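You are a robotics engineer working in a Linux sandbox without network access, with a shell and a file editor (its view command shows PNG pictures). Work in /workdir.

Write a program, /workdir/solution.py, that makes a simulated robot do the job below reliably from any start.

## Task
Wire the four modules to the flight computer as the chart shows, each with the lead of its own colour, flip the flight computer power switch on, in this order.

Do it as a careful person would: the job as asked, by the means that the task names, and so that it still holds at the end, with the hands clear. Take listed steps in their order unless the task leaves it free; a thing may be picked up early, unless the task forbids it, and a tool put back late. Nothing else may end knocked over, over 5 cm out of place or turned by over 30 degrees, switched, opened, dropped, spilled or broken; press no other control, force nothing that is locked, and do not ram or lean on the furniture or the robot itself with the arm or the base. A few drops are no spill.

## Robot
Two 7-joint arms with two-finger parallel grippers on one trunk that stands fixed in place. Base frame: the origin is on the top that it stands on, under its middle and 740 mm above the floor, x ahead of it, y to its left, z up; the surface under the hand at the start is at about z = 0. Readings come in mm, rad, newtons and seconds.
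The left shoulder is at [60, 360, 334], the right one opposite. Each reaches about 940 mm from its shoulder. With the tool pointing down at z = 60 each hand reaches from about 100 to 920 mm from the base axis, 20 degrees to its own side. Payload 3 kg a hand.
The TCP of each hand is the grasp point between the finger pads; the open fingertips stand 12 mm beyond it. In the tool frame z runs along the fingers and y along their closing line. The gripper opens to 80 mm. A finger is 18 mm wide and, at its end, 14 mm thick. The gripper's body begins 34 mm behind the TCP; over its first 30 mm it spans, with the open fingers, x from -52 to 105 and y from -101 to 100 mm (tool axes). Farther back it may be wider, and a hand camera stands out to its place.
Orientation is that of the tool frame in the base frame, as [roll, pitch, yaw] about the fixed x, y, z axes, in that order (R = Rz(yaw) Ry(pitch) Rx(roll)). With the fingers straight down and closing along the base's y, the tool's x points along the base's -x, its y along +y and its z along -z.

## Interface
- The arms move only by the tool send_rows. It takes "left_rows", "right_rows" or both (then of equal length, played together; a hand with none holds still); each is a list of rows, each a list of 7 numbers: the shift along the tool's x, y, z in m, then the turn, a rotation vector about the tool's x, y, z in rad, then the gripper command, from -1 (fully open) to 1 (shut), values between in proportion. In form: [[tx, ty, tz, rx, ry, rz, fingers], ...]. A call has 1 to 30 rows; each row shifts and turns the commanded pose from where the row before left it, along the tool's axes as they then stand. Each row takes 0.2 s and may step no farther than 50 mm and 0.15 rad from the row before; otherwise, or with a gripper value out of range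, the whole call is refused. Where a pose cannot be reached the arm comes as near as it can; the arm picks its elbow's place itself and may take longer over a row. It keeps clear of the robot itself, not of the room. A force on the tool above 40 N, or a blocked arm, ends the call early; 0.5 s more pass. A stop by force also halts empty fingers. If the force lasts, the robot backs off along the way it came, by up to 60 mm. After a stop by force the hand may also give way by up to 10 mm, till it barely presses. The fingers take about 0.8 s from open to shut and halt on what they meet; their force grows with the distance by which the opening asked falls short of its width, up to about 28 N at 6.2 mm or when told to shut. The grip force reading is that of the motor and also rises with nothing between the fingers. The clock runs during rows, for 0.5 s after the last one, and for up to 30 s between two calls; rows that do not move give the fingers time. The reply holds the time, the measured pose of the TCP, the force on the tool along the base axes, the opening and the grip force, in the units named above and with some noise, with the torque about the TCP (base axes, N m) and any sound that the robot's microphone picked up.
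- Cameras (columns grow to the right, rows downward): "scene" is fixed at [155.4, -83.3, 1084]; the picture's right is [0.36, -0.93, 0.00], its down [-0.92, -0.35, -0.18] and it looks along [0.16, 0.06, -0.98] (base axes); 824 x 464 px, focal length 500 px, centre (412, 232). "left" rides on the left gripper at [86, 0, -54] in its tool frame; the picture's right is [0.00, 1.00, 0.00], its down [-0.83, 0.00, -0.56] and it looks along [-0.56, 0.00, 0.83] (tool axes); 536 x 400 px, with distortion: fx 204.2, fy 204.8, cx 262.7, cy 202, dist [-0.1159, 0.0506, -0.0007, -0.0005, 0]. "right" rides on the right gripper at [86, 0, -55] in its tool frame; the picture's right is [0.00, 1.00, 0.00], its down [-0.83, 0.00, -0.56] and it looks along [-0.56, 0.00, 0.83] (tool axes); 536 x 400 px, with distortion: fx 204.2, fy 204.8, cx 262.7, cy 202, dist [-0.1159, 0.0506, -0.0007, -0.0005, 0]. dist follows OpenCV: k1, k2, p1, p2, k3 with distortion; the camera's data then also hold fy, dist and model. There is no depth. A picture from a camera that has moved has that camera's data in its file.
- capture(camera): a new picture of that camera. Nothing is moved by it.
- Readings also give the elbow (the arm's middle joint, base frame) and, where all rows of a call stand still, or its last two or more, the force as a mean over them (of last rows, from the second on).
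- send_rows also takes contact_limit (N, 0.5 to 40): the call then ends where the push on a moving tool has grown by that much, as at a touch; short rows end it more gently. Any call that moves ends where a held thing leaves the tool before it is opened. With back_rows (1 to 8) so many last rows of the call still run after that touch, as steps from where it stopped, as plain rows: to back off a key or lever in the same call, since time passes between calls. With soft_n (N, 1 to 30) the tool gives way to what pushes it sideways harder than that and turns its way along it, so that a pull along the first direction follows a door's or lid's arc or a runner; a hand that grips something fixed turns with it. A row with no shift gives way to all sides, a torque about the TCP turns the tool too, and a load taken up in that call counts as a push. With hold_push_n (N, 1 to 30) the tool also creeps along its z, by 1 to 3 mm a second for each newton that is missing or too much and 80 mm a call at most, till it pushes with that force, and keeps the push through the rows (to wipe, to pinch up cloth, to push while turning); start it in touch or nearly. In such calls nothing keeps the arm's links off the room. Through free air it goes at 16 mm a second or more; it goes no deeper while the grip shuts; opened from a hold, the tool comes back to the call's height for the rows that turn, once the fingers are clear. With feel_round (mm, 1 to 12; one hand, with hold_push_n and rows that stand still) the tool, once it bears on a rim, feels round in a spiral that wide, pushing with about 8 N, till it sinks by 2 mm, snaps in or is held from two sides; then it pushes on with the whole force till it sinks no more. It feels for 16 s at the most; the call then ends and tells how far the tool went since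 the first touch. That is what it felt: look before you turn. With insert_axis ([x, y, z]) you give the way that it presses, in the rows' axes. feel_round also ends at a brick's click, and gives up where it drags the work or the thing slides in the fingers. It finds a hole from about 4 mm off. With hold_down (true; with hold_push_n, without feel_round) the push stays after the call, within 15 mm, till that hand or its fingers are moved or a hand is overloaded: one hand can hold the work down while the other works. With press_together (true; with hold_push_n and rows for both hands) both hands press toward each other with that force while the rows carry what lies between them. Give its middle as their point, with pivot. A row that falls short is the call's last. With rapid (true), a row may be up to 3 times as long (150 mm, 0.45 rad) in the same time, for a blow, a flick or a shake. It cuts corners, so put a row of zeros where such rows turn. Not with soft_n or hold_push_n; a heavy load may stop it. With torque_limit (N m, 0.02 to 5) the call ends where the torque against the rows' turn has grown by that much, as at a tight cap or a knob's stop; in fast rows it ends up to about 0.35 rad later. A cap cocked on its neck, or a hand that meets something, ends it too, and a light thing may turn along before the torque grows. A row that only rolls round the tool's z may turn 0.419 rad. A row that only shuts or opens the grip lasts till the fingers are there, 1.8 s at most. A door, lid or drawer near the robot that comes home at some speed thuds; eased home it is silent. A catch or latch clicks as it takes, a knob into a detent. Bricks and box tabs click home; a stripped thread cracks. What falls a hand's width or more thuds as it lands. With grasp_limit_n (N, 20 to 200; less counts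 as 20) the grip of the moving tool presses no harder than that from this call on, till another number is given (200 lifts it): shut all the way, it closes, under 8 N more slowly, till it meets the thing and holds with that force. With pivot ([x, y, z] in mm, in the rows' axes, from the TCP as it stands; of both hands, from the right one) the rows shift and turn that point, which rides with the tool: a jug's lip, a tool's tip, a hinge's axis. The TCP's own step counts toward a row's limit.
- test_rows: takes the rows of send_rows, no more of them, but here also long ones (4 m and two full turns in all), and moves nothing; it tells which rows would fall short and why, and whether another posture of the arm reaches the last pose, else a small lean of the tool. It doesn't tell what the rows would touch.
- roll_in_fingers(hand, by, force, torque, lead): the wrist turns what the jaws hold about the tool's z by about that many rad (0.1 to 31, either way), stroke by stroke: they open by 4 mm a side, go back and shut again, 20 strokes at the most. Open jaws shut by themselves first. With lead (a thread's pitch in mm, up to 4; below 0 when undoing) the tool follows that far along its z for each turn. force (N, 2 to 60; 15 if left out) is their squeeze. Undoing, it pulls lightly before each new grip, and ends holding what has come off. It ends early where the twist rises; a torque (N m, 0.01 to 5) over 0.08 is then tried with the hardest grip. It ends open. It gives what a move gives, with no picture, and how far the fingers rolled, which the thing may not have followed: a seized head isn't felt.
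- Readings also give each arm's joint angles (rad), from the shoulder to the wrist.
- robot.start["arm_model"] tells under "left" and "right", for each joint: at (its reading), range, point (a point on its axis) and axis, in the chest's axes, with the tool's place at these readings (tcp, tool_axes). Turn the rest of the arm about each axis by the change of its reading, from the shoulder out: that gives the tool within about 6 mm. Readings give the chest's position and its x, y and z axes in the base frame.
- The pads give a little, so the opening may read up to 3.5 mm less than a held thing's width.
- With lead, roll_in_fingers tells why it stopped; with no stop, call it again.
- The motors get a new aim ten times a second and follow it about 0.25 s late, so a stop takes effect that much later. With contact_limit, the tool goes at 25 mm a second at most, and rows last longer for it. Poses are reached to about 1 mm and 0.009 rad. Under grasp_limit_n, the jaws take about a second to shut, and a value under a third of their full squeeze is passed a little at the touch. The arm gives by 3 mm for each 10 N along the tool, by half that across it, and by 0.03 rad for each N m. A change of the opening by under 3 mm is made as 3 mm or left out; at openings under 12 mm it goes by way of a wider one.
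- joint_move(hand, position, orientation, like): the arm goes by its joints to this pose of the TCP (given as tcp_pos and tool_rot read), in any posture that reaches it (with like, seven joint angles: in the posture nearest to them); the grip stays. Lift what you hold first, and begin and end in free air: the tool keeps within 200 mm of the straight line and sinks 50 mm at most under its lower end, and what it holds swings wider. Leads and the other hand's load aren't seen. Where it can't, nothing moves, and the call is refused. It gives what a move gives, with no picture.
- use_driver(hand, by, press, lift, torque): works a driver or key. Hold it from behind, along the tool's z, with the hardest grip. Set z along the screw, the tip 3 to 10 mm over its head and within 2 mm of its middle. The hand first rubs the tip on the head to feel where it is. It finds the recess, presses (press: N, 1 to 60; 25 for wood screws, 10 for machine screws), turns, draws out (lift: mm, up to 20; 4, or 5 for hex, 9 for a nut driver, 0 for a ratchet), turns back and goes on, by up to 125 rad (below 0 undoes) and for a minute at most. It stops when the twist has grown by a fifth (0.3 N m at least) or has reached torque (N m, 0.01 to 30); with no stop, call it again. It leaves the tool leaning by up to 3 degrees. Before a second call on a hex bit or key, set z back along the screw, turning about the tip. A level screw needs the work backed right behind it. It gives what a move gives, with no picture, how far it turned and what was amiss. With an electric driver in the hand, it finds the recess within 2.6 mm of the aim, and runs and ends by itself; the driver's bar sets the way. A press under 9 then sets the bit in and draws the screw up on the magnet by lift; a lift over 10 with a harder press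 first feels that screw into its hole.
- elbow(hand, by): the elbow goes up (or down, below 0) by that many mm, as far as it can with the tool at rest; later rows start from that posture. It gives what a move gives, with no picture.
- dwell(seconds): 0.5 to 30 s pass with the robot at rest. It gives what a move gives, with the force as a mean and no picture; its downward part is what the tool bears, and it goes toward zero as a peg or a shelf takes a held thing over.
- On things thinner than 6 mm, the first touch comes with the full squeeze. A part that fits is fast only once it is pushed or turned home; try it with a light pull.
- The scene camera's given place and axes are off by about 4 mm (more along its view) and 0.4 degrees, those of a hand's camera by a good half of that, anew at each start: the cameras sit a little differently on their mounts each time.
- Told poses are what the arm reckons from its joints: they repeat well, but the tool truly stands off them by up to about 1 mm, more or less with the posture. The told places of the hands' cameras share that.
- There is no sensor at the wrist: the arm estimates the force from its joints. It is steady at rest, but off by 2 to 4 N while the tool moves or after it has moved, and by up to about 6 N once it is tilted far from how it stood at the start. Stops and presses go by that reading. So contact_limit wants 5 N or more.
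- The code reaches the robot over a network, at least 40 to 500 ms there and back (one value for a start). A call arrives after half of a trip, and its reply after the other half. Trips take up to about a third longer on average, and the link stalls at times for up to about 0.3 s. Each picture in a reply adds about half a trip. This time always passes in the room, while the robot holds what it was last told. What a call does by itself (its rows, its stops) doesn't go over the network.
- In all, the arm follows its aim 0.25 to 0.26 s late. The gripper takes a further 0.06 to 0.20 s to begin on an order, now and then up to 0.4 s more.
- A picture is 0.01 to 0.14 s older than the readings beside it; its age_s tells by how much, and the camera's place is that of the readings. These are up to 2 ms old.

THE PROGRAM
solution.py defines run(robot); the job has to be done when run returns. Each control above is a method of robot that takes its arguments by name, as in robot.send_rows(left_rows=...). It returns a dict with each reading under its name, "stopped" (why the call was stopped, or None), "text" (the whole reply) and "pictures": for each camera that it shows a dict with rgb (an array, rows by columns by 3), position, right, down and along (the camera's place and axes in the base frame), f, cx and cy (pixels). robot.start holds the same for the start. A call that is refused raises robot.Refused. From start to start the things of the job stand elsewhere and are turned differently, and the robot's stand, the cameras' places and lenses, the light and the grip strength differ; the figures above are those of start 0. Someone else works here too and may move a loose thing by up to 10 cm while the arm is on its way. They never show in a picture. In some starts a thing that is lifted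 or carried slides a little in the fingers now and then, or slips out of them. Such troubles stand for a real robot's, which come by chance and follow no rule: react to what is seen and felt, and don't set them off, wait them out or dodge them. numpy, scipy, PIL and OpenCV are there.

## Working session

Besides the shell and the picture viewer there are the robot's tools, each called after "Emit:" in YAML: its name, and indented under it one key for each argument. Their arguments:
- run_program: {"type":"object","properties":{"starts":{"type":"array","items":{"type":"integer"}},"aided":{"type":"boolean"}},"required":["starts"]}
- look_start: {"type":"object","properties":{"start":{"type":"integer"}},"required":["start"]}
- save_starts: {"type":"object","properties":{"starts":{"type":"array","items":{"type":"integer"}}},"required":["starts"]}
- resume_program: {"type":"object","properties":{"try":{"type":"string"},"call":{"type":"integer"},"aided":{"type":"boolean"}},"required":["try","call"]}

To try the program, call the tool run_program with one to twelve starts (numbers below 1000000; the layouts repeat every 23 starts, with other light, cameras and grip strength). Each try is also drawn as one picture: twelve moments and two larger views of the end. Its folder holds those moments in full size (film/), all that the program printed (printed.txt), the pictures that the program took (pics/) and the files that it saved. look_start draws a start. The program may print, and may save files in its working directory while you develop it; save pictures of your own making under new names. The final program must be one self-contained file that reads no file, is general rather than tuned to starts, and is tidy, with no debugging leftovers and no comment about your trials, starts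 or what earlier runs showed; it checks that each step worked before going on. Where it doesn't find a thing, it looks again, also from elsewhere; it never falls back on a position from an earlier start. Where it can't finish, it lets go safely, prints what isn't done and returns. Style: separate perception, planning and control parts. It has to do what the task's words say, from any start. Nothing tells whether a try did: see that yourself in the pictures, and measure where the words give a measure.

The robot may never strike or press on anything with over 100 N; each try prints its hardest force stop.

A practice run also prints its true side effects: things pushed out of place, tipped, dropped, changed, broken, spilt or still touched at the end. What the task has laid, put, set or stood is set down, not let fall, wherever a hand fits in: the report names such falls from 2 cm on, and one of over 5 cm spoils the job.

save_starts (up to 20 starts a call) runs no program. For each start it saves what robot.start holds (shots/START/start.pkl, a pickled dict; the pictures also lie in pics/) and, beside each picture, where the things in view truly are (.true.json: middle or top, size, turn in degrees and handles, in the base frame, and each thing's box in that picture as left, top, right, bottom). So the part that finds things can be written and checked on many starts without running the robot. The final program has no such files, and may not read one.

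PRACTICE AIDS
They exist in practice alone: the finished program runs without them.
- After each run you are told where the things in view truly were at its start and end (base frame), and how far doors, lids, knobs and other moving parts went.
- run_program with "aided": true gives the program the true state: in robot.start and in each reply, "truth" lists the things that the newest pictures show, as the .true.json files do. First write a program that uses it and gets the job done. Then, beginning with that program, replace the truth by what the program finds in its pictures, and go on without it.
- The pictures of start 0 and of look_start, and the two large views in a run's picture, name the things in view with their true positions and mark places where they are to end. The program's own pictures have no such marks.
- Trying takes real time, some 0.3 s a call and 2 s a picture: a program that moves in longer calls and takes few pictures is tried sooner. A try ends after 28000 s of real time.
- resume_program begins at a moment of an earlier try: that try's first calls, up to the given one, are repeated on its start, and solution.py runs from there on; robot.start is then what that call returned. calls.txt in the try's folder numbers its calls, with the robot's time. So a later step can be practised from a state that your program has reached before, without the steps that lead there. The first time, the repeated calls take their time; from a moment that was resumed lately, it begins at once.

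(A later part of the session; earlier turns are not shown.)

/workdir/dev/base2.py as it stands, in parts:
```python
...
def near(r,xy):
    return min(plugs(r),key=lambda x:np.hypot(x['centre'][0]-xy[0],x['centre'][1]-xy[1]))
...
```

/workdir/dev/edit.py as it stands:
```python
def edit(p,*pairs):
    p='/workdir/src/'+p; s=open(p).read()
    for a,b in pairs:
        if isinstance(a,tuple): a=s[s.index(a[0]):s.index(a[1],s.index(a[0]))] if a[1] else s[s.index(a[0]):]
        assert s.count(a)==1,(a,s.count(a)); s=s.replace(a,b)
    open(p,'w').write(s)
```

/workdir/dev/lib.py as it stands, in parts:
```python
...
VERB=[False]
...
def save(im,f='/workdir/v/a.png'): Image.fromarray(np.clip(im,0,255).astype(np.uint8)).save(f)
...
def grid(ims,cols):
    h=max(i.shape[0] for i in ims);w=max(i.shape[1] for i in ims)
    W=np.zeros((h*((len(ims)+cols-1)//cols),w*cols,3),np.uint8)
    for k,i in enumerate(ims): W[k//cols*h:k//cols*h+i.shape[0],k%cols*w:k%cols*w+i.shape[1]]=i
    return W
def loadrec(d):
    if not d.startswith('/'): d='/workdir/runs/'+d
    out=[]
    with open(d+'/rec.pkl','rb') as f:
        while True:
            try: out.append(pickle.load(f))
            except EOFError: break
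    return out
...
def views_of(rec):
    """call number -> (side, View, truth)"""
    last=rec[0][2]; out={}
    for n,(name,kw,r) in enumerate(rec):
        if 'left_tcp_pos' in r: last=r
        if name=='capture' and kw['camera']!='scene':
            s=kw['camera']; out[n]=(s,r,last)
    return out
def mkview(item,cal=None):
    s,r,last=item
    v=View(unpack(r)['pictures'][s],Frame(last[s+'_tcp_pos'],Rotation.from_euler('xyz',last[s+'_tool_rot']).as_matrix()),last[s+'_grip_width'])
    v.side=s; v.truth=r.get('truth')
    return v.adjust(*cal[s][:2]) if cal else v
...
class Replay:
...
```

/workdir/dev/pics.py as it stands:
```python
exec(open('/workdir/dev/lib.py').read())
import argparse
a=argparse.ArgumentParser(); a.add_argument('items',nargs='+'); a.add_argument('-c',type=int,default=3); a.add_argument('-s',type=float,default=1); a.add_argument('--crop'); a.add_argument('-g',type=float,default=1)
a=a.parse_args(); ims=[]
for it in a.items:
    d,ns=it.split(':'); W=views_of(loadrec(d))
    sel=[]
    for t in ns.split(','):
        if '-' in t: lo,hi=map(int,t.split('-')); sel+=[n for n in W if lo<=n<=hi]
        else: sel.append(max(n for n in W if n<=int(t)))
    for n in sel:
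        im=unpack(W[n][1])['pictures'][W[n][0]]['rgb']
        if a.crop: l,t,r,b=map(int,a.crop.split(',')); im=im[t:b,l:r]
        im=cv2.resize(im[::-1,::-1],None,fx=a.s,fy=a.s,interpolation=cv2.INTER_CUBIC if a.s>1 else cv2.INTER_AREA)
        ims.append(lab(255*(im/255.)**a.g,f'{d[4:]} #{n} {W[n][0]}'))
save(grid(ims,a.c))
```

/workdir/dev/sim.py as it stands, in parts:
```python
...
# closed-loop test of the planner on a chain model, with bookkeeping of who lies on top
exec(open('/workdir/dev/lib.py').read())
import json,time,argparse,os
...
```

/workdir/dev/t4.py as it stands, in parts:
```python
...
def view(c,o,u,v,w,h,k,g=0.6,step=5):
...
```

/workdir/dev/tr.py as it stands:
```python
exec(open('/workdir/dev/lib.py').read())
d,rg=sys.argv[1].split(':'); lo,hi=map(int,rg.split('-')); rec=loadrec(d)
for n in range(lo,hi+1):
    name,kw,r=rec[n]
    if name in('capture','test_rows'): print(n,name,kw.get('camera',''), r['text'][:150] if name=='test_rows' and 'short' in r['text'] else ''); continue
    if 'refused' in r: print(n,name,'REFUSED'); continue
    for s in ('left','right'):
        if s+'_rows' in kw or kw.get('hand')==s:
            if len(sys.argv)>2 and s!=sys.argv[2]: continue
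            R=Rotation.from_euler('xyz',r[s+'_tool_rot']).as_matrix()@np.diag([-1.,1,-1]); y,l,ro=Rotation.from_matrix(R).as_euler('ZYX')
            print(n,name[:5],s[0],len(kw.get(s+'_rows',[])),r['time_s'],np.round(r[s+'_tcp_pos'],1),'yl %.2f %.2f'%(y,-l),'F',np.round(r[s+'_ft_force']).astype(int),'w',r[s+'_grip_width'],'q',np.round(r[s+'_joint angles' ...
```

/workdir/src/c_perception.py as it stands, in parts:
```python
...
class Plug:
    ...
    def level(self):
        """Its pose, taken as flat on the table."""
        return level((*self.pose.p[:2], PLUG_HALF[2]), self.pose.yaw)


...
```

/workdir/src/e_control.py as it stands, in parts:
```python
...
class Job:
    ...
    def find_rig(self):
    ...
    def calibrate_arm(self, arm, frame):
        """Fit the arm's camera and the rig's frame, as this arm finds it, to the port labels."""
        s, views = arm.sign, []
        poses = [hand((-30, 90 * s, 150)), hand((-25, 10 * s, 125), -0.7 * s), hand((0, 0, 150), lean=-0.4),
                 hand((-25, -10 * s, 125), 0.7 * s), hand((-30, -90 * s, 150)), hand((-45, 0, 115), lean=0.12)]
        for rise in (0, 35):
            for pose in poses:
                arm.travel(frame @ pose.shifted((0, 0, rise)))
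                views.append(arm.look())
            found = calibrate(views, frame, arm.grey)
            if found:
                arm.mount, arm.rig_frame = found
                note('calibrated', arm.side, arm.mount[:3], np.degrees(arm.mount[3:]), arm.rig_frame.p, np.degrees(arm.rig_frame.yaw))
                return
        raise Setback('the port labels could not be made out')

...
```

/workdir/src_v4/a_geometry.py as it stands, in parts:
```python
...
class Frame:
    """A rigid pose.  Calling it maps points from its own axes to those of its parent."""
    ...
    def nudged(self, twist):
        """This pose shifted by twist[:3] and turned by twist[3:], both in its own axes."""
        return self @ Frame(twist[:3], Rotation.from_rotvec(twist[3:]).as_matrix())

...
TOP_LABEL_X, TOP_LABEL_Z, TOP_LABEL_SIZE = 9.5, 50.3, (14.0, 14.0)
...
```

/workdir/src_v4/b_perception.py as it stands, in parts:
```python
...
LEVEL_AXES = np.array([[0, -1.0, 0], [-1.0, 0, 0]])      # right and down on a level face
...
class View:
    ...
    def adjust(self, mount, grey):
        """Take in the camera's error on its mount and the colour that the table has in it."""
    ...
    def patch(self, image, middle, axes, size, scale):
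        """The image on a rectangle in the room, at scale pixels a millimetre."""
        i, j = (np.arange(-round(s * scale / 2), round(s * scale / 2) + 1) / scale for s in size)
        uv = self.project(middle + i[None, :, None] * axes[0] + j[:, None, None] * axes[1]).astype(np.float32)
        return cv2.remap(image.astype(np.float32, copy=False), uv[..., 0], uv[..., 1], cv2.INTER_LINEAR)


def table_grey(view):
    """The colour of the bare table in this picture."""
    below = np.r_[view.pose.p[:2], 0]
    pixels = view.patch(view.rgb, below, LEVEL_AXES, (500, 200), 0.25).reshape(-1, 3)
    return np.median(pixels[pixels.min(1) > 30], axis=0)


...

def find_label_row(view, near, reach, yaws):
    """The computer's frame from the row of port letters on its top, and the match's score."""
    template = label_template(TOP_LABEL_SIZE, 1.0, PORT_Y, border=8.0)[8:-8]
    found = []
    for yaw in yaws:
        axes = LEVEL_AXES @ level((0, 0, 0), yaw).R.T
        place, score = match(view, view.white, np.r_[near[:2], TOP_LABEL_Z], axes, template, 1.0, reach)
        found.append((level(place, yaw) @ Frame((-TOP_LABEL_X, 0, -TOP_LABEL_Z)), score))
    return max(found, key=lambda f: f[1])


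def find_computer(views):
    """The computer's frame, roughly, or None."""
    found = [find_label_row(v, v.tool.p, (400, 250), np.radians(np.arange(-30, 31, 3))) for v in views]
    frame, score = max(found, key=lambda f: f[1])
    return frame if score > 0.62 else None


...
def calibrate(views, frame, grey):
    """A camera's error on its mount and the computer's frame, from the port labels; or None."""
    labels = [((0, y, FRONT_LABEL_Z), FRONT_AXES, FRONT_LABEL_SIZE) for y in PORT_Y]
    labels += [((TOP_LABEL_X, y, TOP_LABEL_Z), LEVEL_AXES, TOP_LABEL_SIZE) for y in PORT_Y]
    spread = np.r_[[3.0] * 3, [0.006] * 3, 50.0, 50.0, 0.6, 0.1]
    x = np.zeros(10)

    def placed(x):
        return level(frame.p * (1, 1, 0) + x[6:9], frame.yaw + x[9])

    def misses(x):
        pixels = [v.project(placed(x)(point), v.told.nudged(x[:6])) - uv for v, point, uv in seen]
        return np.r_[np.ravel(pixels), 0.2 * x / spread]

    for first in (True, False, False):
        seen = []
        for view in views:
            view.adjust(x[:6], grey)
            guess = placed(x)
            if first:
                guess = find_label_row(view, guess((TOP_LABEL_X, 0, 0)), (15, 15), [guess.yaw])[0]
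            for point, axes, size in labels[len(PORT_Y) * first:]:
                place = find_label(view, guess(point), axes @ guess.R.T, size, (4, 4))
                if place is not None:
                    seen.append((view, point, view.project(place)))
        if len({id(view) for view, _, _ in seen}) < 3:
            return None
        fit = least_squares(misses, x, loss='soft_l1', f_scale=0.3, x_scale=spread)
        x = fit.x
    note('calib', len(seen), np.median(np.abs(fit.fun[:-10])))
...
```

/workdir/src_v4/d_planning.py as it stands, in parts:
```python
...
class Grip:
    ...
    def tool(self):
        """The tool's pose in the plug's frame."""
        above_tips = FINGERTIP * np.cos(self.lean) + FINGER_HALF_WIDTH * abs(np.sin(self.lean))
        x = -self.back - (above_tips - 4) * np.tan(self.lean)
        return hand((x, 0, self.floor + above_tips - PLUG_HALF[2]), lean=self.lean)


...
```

```bash
cd /workdir && python3 dev/tr.py 021_start17:0-12 | cut -c1-200; python3 dev/pics.py 021_start17:4,5,9,11,13,15 -c 3 -s 1; for x in 4:46-52 14:754-760 20:140-146 20:219-225 6:168-176; do echo $x; python3 dev/tr.py 021_start$x | cut -c1-190; done
```

```text
1 send_ l 1 0.8 [592.4  12.4 420.2] yl 0.00 -0.00 F [0 0 0] w 79.9 q [ 0.5  0.2  0.1  1.5 -0.   1.4  0.6]   
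1 send_ r 1 0.8 [ 503.1 -482.   400.1] yl 0.01 -0.00 F [ 0  1 -1] w 79.9 q [-0.3 -0.3  0.   2.2 -0.   1.2 -0.3]   
2 send_ l 7 3.7 [400.8 219.9 400.3] yl 0.00 -0.00 F [-2 -1 -1] w 79.9 q [ 0.4 -0.6 -0.   2.5 -0.   1.3  0.4]   
2 send_ r 7 3.7 [ 400.4 -220.   400. ] yl 0.00 -0.00 F [ 0 -2  1] w 79.9 q [-0.  -0.6  0.3  2.5  0.2  1.3  0.2]   
3 send_ l 4 5.9 [399.1 190.3 230.1] yl 0.00 -0.15 F [0 0 1] w 79.9 q [ 0.4 -0.3  0.   2.6  0.1  0.9  0.4]   
3 send_ r 4 5.9 [ 399.8 -190.5  229.8] yl -0.00 -0.15 F [-1 -1  1] w 79.9 q [-0.  -0.3  0.5  2.6  0.3  0.9  0.3]   
4 capture left 
5 capture right 
6 send_ l 9 11.3 [340.1 560.2 299.3] yl -0.00 -0.00 F [-1 -1  1] w 79.9 q [-0.  -0.7 -0.6  2.7 -0.4  1.1 -0.3]   
6 send_ r 9 11.3 [ 339.7 -559.4  300.7] yl 0.00 -0.00 F [ 0 -1  0] w 79.9 q [-0.5 -0.6 -0.2  2.7 -0.1  1.  -0.5]   
7 send_ l 14 14.8 [424.6  -9.5 150.2] yl -0.00 -0.00 F [-1  2  1] w 79.9 q [ 0.6  0.2  0.2  2.3 -0.1  0.6  0.8]   
8 capture left 
9 send_ l 6 16.9 [429.5 -90.8 125.2] yl -0.70 0.00 F [-2  0  1] w 79.9 q [ 0.6  0.4  0.3  2.1 -0.2  0.6  0.3]   
10 capture left 
11 send_ l 7 19.5 [453.8 -99.4 150.3] yl 0.01 -0.39 F [-1  0  2] w 79.9 q [0.6 0.6 0.3 1.8 0.2 1.1 0.7]   
12 capture left 
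4:46-52
46 test_rows  
47 send_ l 18 65.9 [298.  -72.4  74.4] yl -0.49 -0.10 F [ 0  1 -1] w 18.3 q [ 0.8  0.4  0.2  2.4 -0.1  0.5  0.6]   
48 capture left 
49 send_ l 1 68.4 [299.5 -74.1  32.7] yl -0.50 -0.00 F [-1  0 -2] w 18.3 q [ 0.9  0.5  0.1  2.4 -0.2  0.3  0.7]   
50 send_ l 5 70.0 [300.  -72.8  15.9] yl -0.49 0.00 F [-1  0 -1] w 18.3 q [ 0.9  0.5  0.1  2.4 -0.2  0.3  0.7]   
51 send_ l 7 71.6 [299.5 -73.5  12.3] yl -0.49 0.00 F [-2  0 -1] w 18.1 q [ 0.9  0.5  0.1  2.4 -0.2  0.3  0.7] STOP  
52 send_ l 1 72.4 [299.3 -73.4  14.8] yl -0.49 0.00 F [-1  0 -2] w 18.3 q [ 0.9  0.5  0.1  2.4 -0.2  0.3  0.7]   
14:754-760
754 test_rows  
755 send_ r 13 1419.1 [ 296.  -207.2   75.6] yl 0.14 -0.09 F [0 2 1] w 18.0 q [ 0.7 -0.1 -0.1  3.   0.1  0.2  0.3]   
756 capture right 
757 send_ r 1 1422.5 [ 292.9 -207.9   32.9] yl 0.16 -0.01 F [-1  2  2] w 18.0 q [ 0.6  0.2  0.1  3.   0.4 -0.1  0.2]   
758 send_ r 5 1424.4 [ 291.8 -208.    15.3] yl 0.15 -0.00 F [0 2 2] w 18.0 q [ 0.5  0.3  0.2  3.   0.4 -0.2  0.2]   
759 send_ r 6 1426.7 [ 292.8 -208.1   12.2] yl 0.15 -0.00 F [-1  2  2] w 18.0 q [ 0.5  0.3  0.2  3.   0.4 -0.2  0.2] STOP  
760 send_ r 1 1427.8 [ 292.6 -208.2   14.3] yl 0.15 -0.00 F [-2  2  1] w 18.0 q [ 0.5  0.3  0.2  3.   0.4 -0.2  0.2]   
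20:140-146
140 test_rows  
141 send_ r 18 250.9 [242.8 -10.6  72.3] yl 0.40 -0.09 F [0 1 0] w 18.5 q [ 0.6  0.2  0.4  2.7 -0.1  0.4  0.7]   
142 capture right 
143 send_ r 1 253.8 [238.7 -11.3  32.3] yl 0.40 -0.01 F [1 1 0] w 18.5 q [ 0.8  0.3  0.2  2.7 -0.3  0.1  0.9]   
144 send_ r 5 255.6 [239.3 -11.5  16.4] yl 0.40 0.00 F [1 2 1] w 18.5 q [ 0.9  0.4  0.1  2.7 -0.4  0.1  1. ]   
145 send_ r 8 258.1 [239.9 -11.   12.5] yl 0.40 0.00 F [1 1 1] w 18.5 q [ 0.9  0.4  0.1  2.7 -0.4  0.1  1. ] STOP  
146 send_ r 1 259.2 [239.6 -10.8  14.8] yl 0.40 0.00 F [0 1 0] w 18.5 q [ 0.9  0.4  0.1  2.7 -0.4  0.1  1. ]   
20:219-225
219 test_rows  
220 send_ r 14 386.5 [ 341.8 -112.1   75. ] yl 0.15 -0.10 F [1 1 1] w 17.6 q [0.6 0.1 0.1 2.7 0.1 0.4 0.5]   
221 capture right 
222 send_ r 1 389.4 [ 340.4 -113.6   33.2] yl 0.17 -0.00 F [1 2 0] w 17.6 q [ 0.7  0.3  0.   2.8 -0.   0.1  0.6]   
223 send_ r 5 391.3 [ 339.4 -112.2   15. ] yl 0.16 -0.00 F [0 2 1] w 17.6 q [ 0.7  0.4  0.   2.7 -0.   0.   0.6]   
224 send_ r 6 393.6 [ 340.8 -112.6   12.4] yl 0.16 -0.00 F [0 2 0] w 17.6 q [ 0.7  0.4  0.   2.7 -0.   0.   0.6] STOP  
225 send_ r 1 394.5 [ 340.5 -112.8   14.6] yl 0.16 -0.00 F [0 2 0] w 17.6 q [ 0.7  0.4  0.   2.7 -0.   0.   0.6]   
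6:168-176
168 test_rows  
169 send_ r 15 286.2 [363.1 -57.9  73.7] yl 0.24 -0.11 F [ 1 -2  1] w 31.0 q [ 0.3  0.3  0.4  2.6 -0.2  0.4  0.6]   
170 capture right 
171 send_ r 1 288.4 [364.  -57.3  47. ] yl 0.21 -0.00 F [-2 -1  2] w 31.0 q [ 0.4  0.3  0.3  2.6 -0.4  0.2  0.8]   
172 capture right 
173 send_ r 1 290.2 [364.3 -57.4  29.6] yl 0.21 0.00 F [ 0 -1  2] w 31.0 q [ 0.5  0.4  0.2  2.6 -0.4  0.2  0.9]   
174 send_ r 5 291.9 [363.9 -57.1  17.3] yl 0.21 0.00 F [ 0 -1  3] w 31.0 q [ 0.5  0.4  0.2  2.6 -0.4  0.2  0.9]   
175 send_ r 1 293.1 [363.8 -57.2  19.6] yl 0.21 0.00 F [-2 -1  5] w 19.2 q [ 0.5  0.4  0.2  2.6 -0.4  0.2  0.9] STOP  
176 send_ r 4 295.8 [354.9 -56.6  57.6] yl 0.20 -0.19 F [0 1 1] w 19.0 q [ 0.3  0.3  0.5  2.5 -0.1  0.5  0.6]   
```

View /workdir/v/a.png

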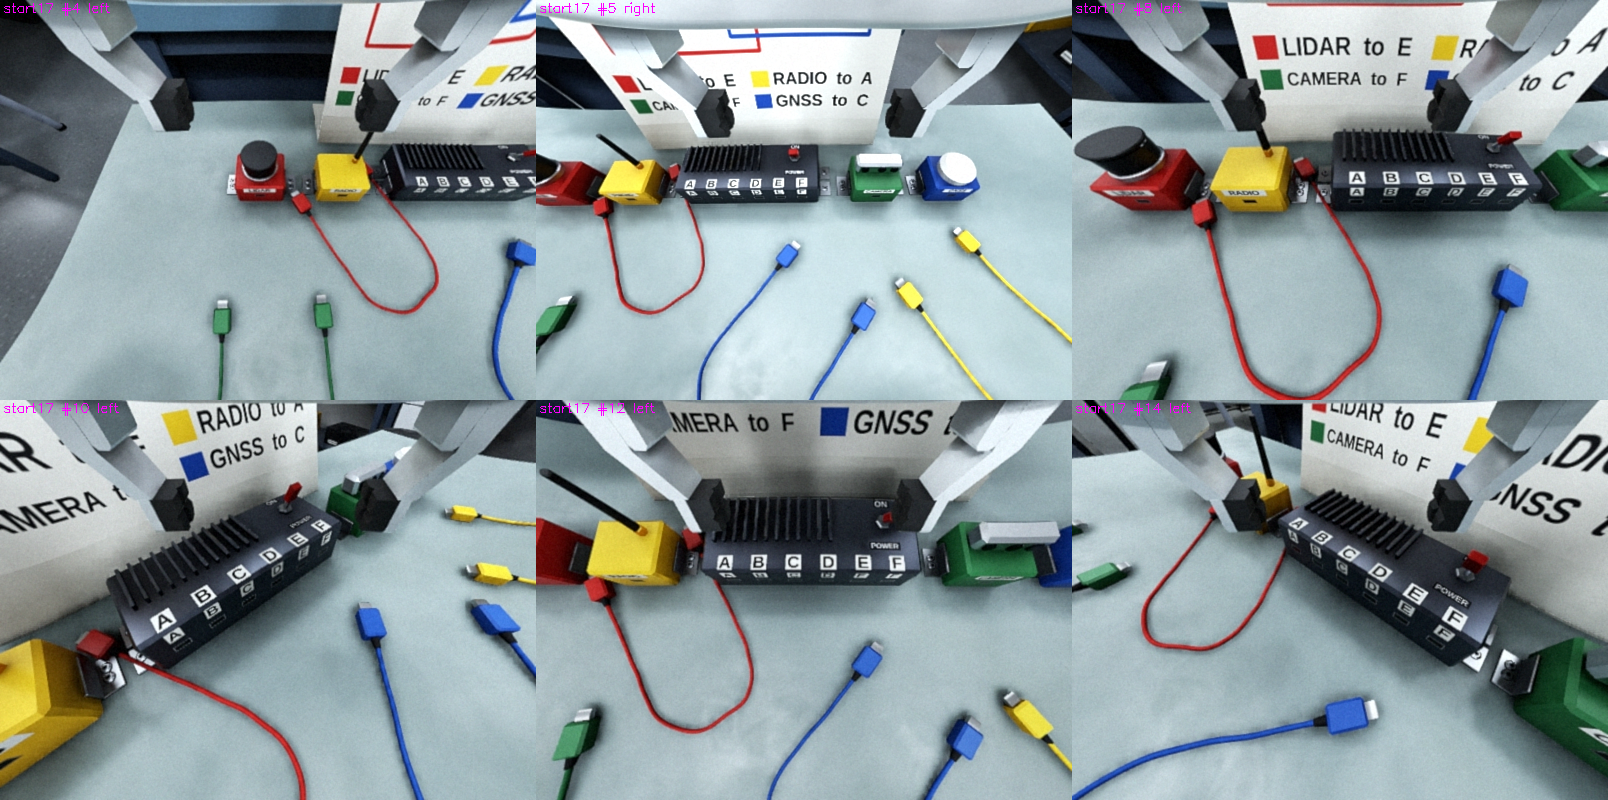

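```bash
cd /workdir && for d in runs/021_*; do echo -n "$d: "; grep -h " pinch " $d/log.txt | awk '{printf "%s/%s ",$3,$4}'; grep -h calibrated $d/log.txt | sed -E 's/.*calibrated (\w).*\[[^]]* ([-0-9.]+) *\] [-0-9.]+$/\1 \2/' | tr '\n' ' '; echo; done; grep -h "calib " runs/021_*/log.txt | awk '{printf "%s/%s ",$3,$4}'; cat > dev/k1.py <<'EOF'
exec(open('/workdir/dev/lib.py').read())
_m=match; S=[]
def match(view,image,middle,axes,template,scale,reach):
    p,s=_m(view,image,middle,axes,template,scale,reach)
    if scale==4: S.append(s)
    return p,s
for d in sys.argv[1:]:
    S.clear(); VERB[0]=False; out=[]
    note=lambda *a: out.append(a) if a[0] in('calib','calibrated') else None
    j=Job(Replay(d))
    try: j.find_rig()
    except BaseException as e: print('   ',repr(e))
    print(d,len(S),np.percentile(S,[5,25,50,75,95]),*[(a[1],round(a[2],2)) for a in out if a[0]=='calib'],*[a[4] for a in out if a[0]=='calibrated'])
EOF
python3 dev/k1.py 021_start17 021_start4 021_start7 021_start10 021_start14 021_start6 021_start15 021_start16 021_start19 021_start20 021_start21 021_start22
```

```text
runs/021_start10: 12.3/12.9 l -0.49 r -0.43 
runs/021_start14: 12.6/13.2 12.1/12.8 12.5/13.6 12.2/13.2 l -1.16 r -0.13 
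runs/021_start15: 12.9/13.8 13.0/13.1 l 0.57 r 0.47 
runs/021_start16: 12.4/12.4 l -0.43 r -0.21 
runs/021_start17: 
runs/021_start19: 12.1/13.1 12.3/12.8 13.1/13.7 12.1/12.6 l 0. r -0.85 
runs/021_start20: 12.1/13.0 12.5/13.3 12.5/13.4 12.4/13.3 12.4/13.0 l -0.42 r -0.11 
runs/021_start21: 12.3/12.9 12.5/13.5 12.2/13.2 12.3/13.1 12.5/13.5 12.2/13.2 12.4/13.4 12.2/13.1 l 0.24 r -0. 
runs/021_start22: 12.1/13.0 12.4/13.0 12.4/13.3 12.1/12.1 l -0.35 r -0.33 
runs/021_start4: 12.3/12.7 l -0.25 r -0.41 
runs/021_start6: 12.4/12.5 12.4/13.2 l -0.09 r -0.67 
runs/021_start7: 12.6/12.9 12.5/13.6 12.5/13.3 l -0.49 r -0.03 
66/0.07 65/0.08 66/0.11 65/0.11 64/0.08 64/0.09 65/0.09 65/0.1 66/0.08 64/0.07 66/0.07 66/0.08 65/0.1 63/0.09 65/0.1 62/0.07 66/0.07 66/0.09 64/0.06 65/0.06 64/0.1 65/0.08     Setback('the port labels could not be made out')
021_start17 112 [0.   0.   0.3  0.5  0.74]
021_start4 340 [0.65 0.74 0.78 0.81 0.84] (66, np.float64(0.07)) (66, np.float64(0.09)) [454.64 101.26  -0.25] [454.12  99.53  -0.41]
021_start7 340 [0.64 0.74 0.79 0.82 0.86] (64, np.float64(0.1)) (65, np.float64(0.08)) [454.63  49.92  -0.49] [455.38  50.64  -0.03]
021_start10 340 [0.66 0.74 0.79 0.81 0.85] (66, np.float64(0.07)) (65, np.float64(0.08)) [454.01   0.59  -0.49] [454.23  -0.86  -0.43]
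021_start14 340 [0.66 0.77 0.8  0.82 0.86] (66, np.float64(0.11)) (65, np.float64(0.11)) [454.36   1.01  -1.16] [453.36   0.09  -0.13]
021_start6 338 [0.67 0.75 0.79 0.82 0.84] (64, np.float64(0.06)) (65, np.float64(0.06)) [454.43  -0.06  -0.09] [455.36   0.44  -0.67]
021_start15 330 [0.67 0.75 0.78 0.81 0.85] (64, np.float64(0.08)) (64, np.float64(0.09)) [453.75   0.69   0.57] [455.54  -0.17   0.47]
021_start16 340 [0.64 0.75 0.79 0.82 0.86] (65, np.float64(0.09)) (65, np.float64(0.1)) [453.64  -0.97  -0.43] [455.27  -0.4   -0.21]
021_start19 340 [0.64 0.73 0.76 0.8  0.83] (66, np.float64(0.08)) (64, np.float64(0.07)) [454.29 -49.6    0.  ] [454.45 -50.81  -0.85]
021_start20 340 [0.65 0.76 0.79 0.81 0.84] (66, np.float64(0.07)) (66, np.float64(0.08)) [454.7   49.78  -0.42] [455.33  51.06  -0.11]
021_start21 340 [0.66 0.73 0.76 0.8  0.83] (65, np.float64(0.1)) (63, np.float64(0.09)) [ 454.01 -100.42    0.24] [454.95 -99.28  -0.  ]
021_start22 339 [0.62 0.74 0.78 0.81 0.85] (65, np.float64(0.1)) (62, np.float64(0.07)) [454.73 100.46  -0.35] [454.61 100.64  -0.33]
```

```bash
cd /workdir && cat > dev/k2.py <<'EOF'
exec(open('/workdir/dev/lib.py').read())
_f=find_label_row; ims=[]
def find_label_row(view,near,reach,yaws):
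    f,s=_f(view,near,reach,yaws); print(f.p,round(f.yaw,3),round(float(s),2))
    if len(ims)<8: ims.append(np.clip(np.dstack([view.patch(view.image[...,k],f((TOP_LABEL_X,0,TOP_LABEL_Z)),LEVEL_AXES,(240,70),3) for k in range(3)])*200,0,255))
    return f,s
j=Job(Replay(sys.argv[1]))
try: j.find_rig()
except BaseException as e: print(repr(e))
save(grid(ims,2))
EOF
python3 dev/k2.py 021_start17
```

```text
[ 458.25 -110.52    0.  ] -0.0 0.69
[ 453.48 -100.32    0.  ] -0.0 0.85
[ 444.45 -101.06    0.  ] -0.0 0.51
[439.64 -98.87   0.  ] -0.0 0.5
[ 450.21 -101.47    0.  ] -0.0 0.57
[ 444.71 -102.94    0.  ] -0.0 0.51
[ 443.61 -101.61    0.  ] -0.0 0.56
[ 439.5  -100.58    0.  ] -0.0 0.7
[ 444.45 -101.06    0.  ] -0.0 0.51
[439.64 -98.87   0.  ] -0.0 0.5
[ 450.21 -101.47    0.  ] -0.0 0.57
[ 444.71 -102.94    0.  ] -0.0 0.51
[ 443.61 -101.61    0.  ] -0.0 0.56
[ 439.5  -100.58    0.  ] -0.0 0.7
[ 456.78 -104.64    0.  ] -0.0 0.57
[445.18 -99.27   0.  ] -0.0 0.53
[ 457.87 -101.48    0.  ] -0.0 0.64
[ 446.51 -102.47    0.  ] -0.0 0.55
[456.66 -98.4    0.  ] -0.0 0.59
[ 439.45 -100.73    0.  ] -0.0 0.68
Setback('the port labels could not be made out')
```

View /workdir/v/a.png

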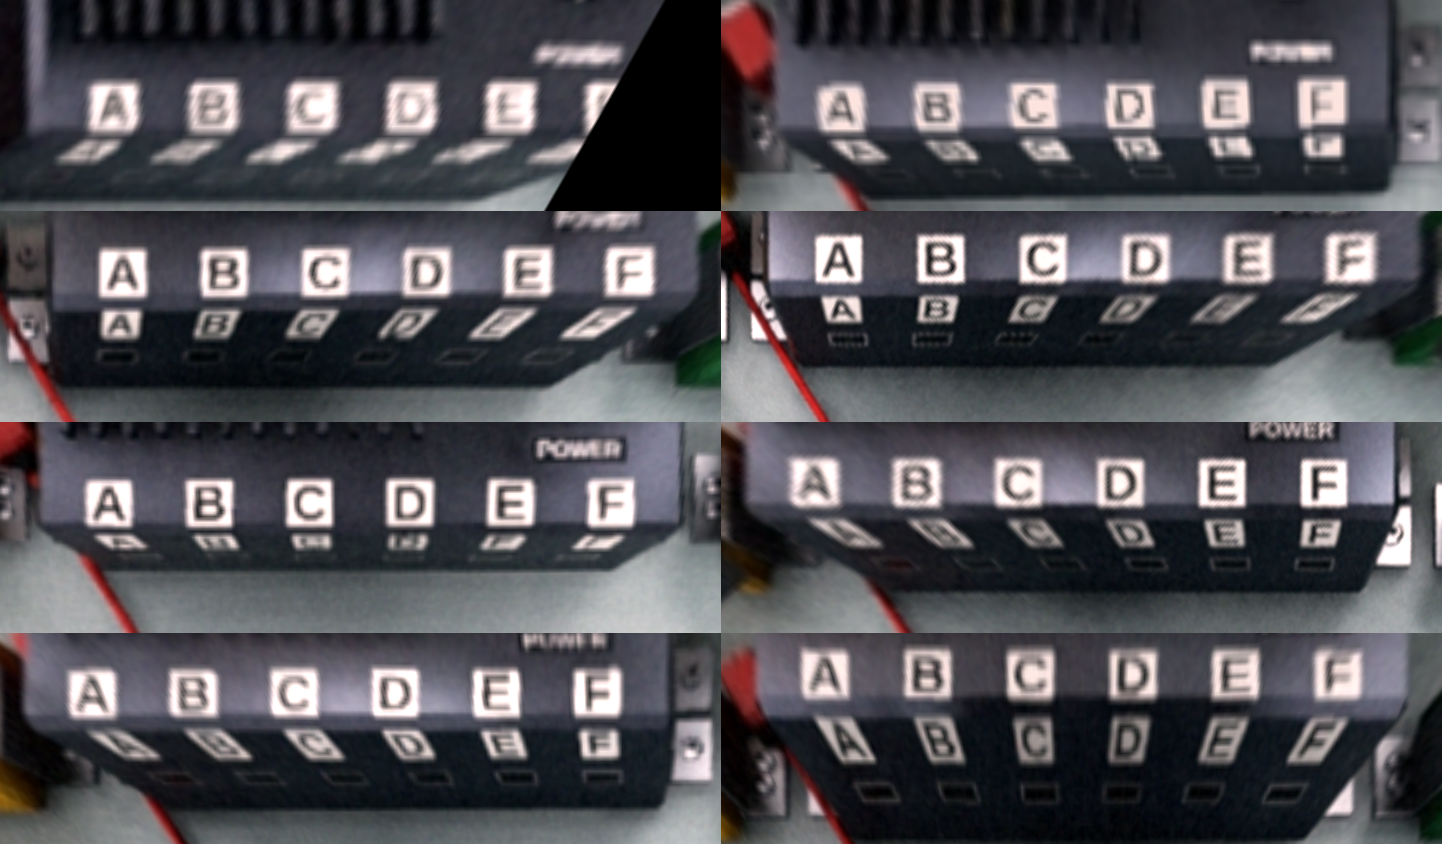

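```bash
cd /workdir && grep -h calibrated runs/0{18,19,20,21}_*/log.txt | python3 -c "
import sys,re,numpy as np
A=np.array([[float(x) for x in re.findall(r'-?\d+\.?\d*(?:e-?\d+)?',l.split('calibrated')[1])][:6] for l in sys.stdin]); print(len(A),A.std(0).round(2),abs(A).max(0))"
python3 - <<'EOF'
exec(open('/workdir/dev/edit.py').read())
edit('b_perception.py',
("""    found = [find_label_row(v, v.tool.p, (400, 250), np.radians(np.arange(-30, 31, 3))) for v in views]
    frame, score""","""    found = [find_label_row(v, v.tool.p, (400, 250), np.radians(np.arange(-30, 31, 3)), lift)
             for v in views for lift in (-6, 0, 6)]
    frame, score"""),
("def find_label_row(view, near, reach, yaws):\n    \"\"\"The computer's frame from the row of port letters on its top, and the match's score.\"\"\"",
 "def find_label_row(view, near, reach, yaws, lift=0.0):\n    \"\"\"The computer's frame from the row of port letters on its top, and the match's score.\n\n    lift is how much higher the row seems to be, through the camera's error.\"\"\""),
("np.r_[near[:2], TOP_LABEL_Z], axes, template, 1.0, reach)\n        found.append((level(place, yaw) @ Frame((-TOP_LABEL_X, 0, -TOP_LABEL_Z)), score))",
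 "np.r_[near[:2], TOP_LABEL_Z + lift], axes, template, 1.0, reach)\n        found.append((level((*place[:2], 0), yaw) @ Frame((-TOP_LABEL_X, 0, 0)), score))"),
("spread = np.r_[[3.0] * 3, [0.006] * 3, 50.0, 50.0, 0.6, 0.1]\n    x = np.zeros(10)\n","spread = np.r_[3.0, 3.0, 5.0, [0.006] * 3, 50.0, 50.0, 0.6, 0.1]\n"),
("""    for first in (True, False, False):
""","""    def find_row(view, x):
        return find_label_row(view.adjust(x[:6], grey), placed(x)((TOP_LABEL_X, 0, 0)), (22, 22), [placed(x).yaw])

    x = max(np.outer(np.arange(-15, 16, 2.5), np.eye(10)[2]), key=lambda x: sum(find_row(view, x)[1] for view in views))
    for first in (True, False, False):
"""),
("""            guess = placed(x)
            if first:
                guess = find_label_row(view, guess((TOP_LABEL_X, 0, 0)), (15, 15), [guess.yaw])[0]
""","""            guess = find_row(view, x)[0] if first else placed(x)
"""))
EOF
cat > dev/k3.py <<'EOF'
exec(open('/workdir/dev/lib.py').read())
import time
rnd=np.random.default_rng(0)
for d in sys.argv[1:]:
    W=views_of(loadrec(d)); ns=sorted(W); out=[]
    for trial in range(4):
        e=np.r_[rnd.normal(0,1,6)*(3,3,6,.007,.007,.007)]*(trial>0); V=[mkview(W[n]) for n in ns[:8]]
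        for v in V: v.told=v.told.nudged(e)
        g=table_grey(V[0]); g1=table_grey(V[1])
        t=time.time(); f=find_computer([V[0].adjust(np.zeros(6),g),V[1].adjust(np.zeros(6),g1)]); t1=time.time()
        r=f and calibrate(V[2:],f,g)
        out.append(f'{e[2]:.0f}: '+(f'{(r[0]+e)[:3].round(1)} {r[1].p[:2].round(1)}' if r else 'FAIL %s'%(f and f.p)))
    print(d,*out,'%.1f %.1f'%(t1-t,time.time()-t1))
EOF
python3 dev/k3.py 021_start17 021_start4 021_start7 021_start10 021_start14 021_start6 021_start15 021_start21
```

```text
70 [1.65 1.38 2.33 0.17 0.15 0.14] [4.22 2.81 5.85 0.43 0.4  0.43]
021_start17 0: [ 0.3 -1.2  7.8] [ 455.2 -100.6] -4: [ 0.3 -1.4  7.8] [ 455.2 -100.6] -7: [ 0.3 -1.3  7.8] [ 455.2 -100.6] -1: [ 0.3 -1.1  7.8] [ 455.2 -100.6] 4.5 2.0
021_start4 -0: [-1.2 -1.8  2.3] [454.6 101.3] -1: [-1.2 -1.8  2.3] [454.6 101.3] 5: [-1.2 -1.8  2.3] [454.6 101.3] 2: [-1.3 -1.8  2.3] [454.6 101.3] 4.2 1.8
021_start7 0: [ 1.3 -0.6 -0.8] [454.6  49.9] 3: [ 1.3 -0.6 -0.8] [454.6  49.9] 10: [ 1.3 -0.7 -0.7] [454.6  49.9] 4: [ 1.3 -0.6 -0.8] [454.6  49.9] 4.1 1.9
021_start10 0: [ 1.6 -0.1 -1.4] [454.    0.6] 1: [ 1.6 -0.1 -1.4] [454.    0.6] 3: [ 1.5 -0.1 -1.4] [454.    0.6] -3: [ 1.5 -0.1 -1.4] [454.    0.6] 4.4 1.8
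021_start14 -0: [ 1.8 -2.7 -0.7] [454.4   1. ] 5: [ 1.8 -2.8 -0.6] [454.4   1. ] -3: [ 1.8 -2.7 -0.7] [454.4   1. ] 9: [ 1.8 -2.8 -0.7] [454.4   1. ] 4.5 1.9
021_start6 0: [-0.3 -0.3  2.9] [454.4  -0.1] -3: [-0.2 -0.4  2.9] [454.4  -0.1] -0: [-0.3 -0.2  2.9] [454.4  -0.1] 2: [-0.3 -0.3  3. ] [454.4  -0.1] 4.6 1.8
021_start15 -0: [-0.1  2.   1.8] [453.7   0.7] -5: [-0.1  2.   1.8] [453.7   0.7] -7: [-0.1  1.7  1.8] [453.7   0.7] 11: [-0.1  2.   1.8] [453.7   0.7] 4.4 1.8
021_start21 0: [ 2.3 -0.9 -1.2] [ 454.  -100.4] -9: [ 2.4 -0.8 -1.2] [ 454.  -100.4] 4: [ 2.3 -1.  -1.2] [ 454.  -100.4] 2: [ 2.3 -0.9 -1.3] [ 454.  -100.4] 4.4 1.9
```

```bash
cd /workdir && ls && wc -l src/*.py && cat build.sh && cat src/a_geometry.py
```

```text
build.sh
dev
pics
runs
shots
solution.py
src
src_v1
src_v2
src_v3
src_v4
start0
v
  121 src/a_geometry.py
  208 src/b_perception.py
  289 src/c_perception.py
  500 src/d_planning.py
  477 src/e_control.py
   38 src/x_debug.py
 1633 total
#!/bin/sh
cd /workdir; cat src/[a-x]_*.py > solution.py; python3 -c "import solution"
"""Wire the four modules to the flight computer as the chart shows, then switch it on.

Lengths are in mm and angles in rad.  Everything is found with the two hand cameras.
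The file has four parts: geometry, perception, planning and control; run() is at its end.
"""
import itertools
from contextlib import suppress
from dataclasses import dataclass, replace
from functools import lru_cache

import cv2
import numpy as np
from scipy.ndimage import distance_transform_edt, map_coordinates
from scipy.optimize import least_squares
from scipy.spatial import ConvexHull, KDTree
from scipy.spatial.distance import cdist
from scipy.spatial.transform import Rotation

# =============================================================================================
# Geometry: frames, and the dimensions of the hand and of the parts
# =============================================================================================


class Frame:
    """A rigid pose.  Calling it maps points from its own axes to those of its parent."""

    def __init__(self, p=(0, 0, 0), R=np.eye(3)):
        self.p, self.R = np.array(p, float), np.array(R, float)

    def __call__(self, points):
        return np.asarray(points, float) @ self.R.T + self.p

    def __matmul__(self, other):
        return Frame(self(other.p), self.R @ other.R)

    @property
    def inv(self):
        return Frame(-self.R.T @ self.p, self.R.T)

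    @property
    def yaw(self):
        return np.arctan2(-self.R[0, 1], self.R[1, 1])

    def nudged(self, twist):
        """This pose shifted by twist[:3] and turned by twist[3:], both in its own axes."""
        return self @ Frame(twist[:3], Rotation.from_rotvec(twist[3:]).as_matrix())

    def shifted(self, by):
        """This pose shifted along its parent's axes."""
        return Frame(self.p + by, self.R)

    def at_height(self, z):
        return Frame((*self.p[:2], z), self.R)


def level(p, yaw=0.0):
    """An upright frame at p whose x axis has the given heading."""
    return Frame(p, Rotation.from_euler('z', yaw).as_matrix())


def hand(p, yaw=0.0, lean=0.0):
    """A tool pose with the fingers down, the camera behind and the fingertips leaning ahead."""
    return Frame(p, Rotation.from_euler('ZY', (yaw, -lean)).as_matrix() @ np.diag([-1.0, 1.0, -1.0]))


def box(x, y, z):
    """The corners of a box, from its ranges along the axes."""
    return np.array(list(itertools.product(x, y, z)), float)


def wrap(angle):
    return (angle + np.pi) % (2 * np.pi) - np.pi


# The left arm; the right one is its mirror image.
SHOULDER = np.array([60.0, 360.0, 334.0])
WRIST_BEHIND, WRIST_INWARD = 207.0, 88.0    # from the TCP along the tool, and from there toward the shoulder
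EASY_REACH = (255.0, 640.0)                 # from the shoulder to the wrist

# The hand, in the tool frame.
FULL_OPENING = 80.0
FINGERTIP = 12.0                    # how far the fingertips stand beyond the TCP
FINGER_HALF_WIDTH = 9.0
FINGER_THICKNESS = 14.0
PALM = box((-31, 31), (-101, 101), (-100, -34))
HAND_FITTINGS = [box((-52, -31), (-35, 35), (-100, -40)), box((31, 105), (-22, 22), (-100, -46))]


def finger_parts(opening):
    """The corners of the convex pieces that make up both fingers."""
    w = opening / 2
    tip = box((-9, 9), (w, w + FINGER_THICKNESS), (-6, FINGERTIP))
    link = np.r_[box((-9, 9), (w + 4, w + 16), (-5,)), box((-12, 12), (w + 17, w + 37), (-25, -36))]
    return [part * (1, sign, 1) for part in (tip, link) for sign in (1, -1)]


# A plug, in a frame at the middle of its body with x toward its nose.
PLUG_HALF = np.array([14.0, 10.0, 7.0])
PLUG_CHAMFER = 1.5
PLUG_BODY = np.concatenate([box(*np.outer(PLUG_HALF - PLUG_CHAMFER * (1 - axis), (-1, 1))) for axis in np.eye(3)])
NOSE_TIP = 23.0
BOOT_END = -24.0
PLUG_BOOT = np.r_[box((-14,), (-4, 4), (-4, 4)), box((BOOT_END,), (-3, 3), (-3, 3))]
CABLE_RADIUS = 2.0
CABLE_LENGTH = 425.0                # from boot to boot

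# The rig, in a frame on the table under the middle of the computer's front, with x into it.
PORTS = 'ABCDEF'
PORT_Y = np.linspace(80.0, -80.0, len(PORTS))
SOCKET_Z = 24.0
COMPUTER = box((0, 78), (-101, 101), (0, 51))
COMPUTER_TOP = [box((29, 78), (-23, 90), (50, 60)), box((33, 67), (-78, -62), (50, 84))]    # fins, switch
SWITCH_PIVOT_X = 50.0
FRONT_LABEL_Z, FRONT_LABEL_SIZE = 41.0, (13.0, 13.0)
TOP_LABEL_X, TOP_LABEL_Z, TOP_LABEL_SIZE = 9.5, 50.3, (14.0, 14.0)
MODULE_LABEL_Z, MODULE_LABEL_SIZE = 39.0, (44.0, 9.0)
MODULE = box((0, 58), (-35, 35), (0, 48))
MODULE_TOP = {'red': box((5, 54), (-25, 25), (48, 81)),          # lidar
              'yellow': box((39, 53), (-27, -13), (48, 128)),    # antenna
              'green': box((27, 49), (-32, 32), (48, 63)),       # camera
              'blue': box((3, 55), (-27, 27), (48, 63))}         # receiver
```

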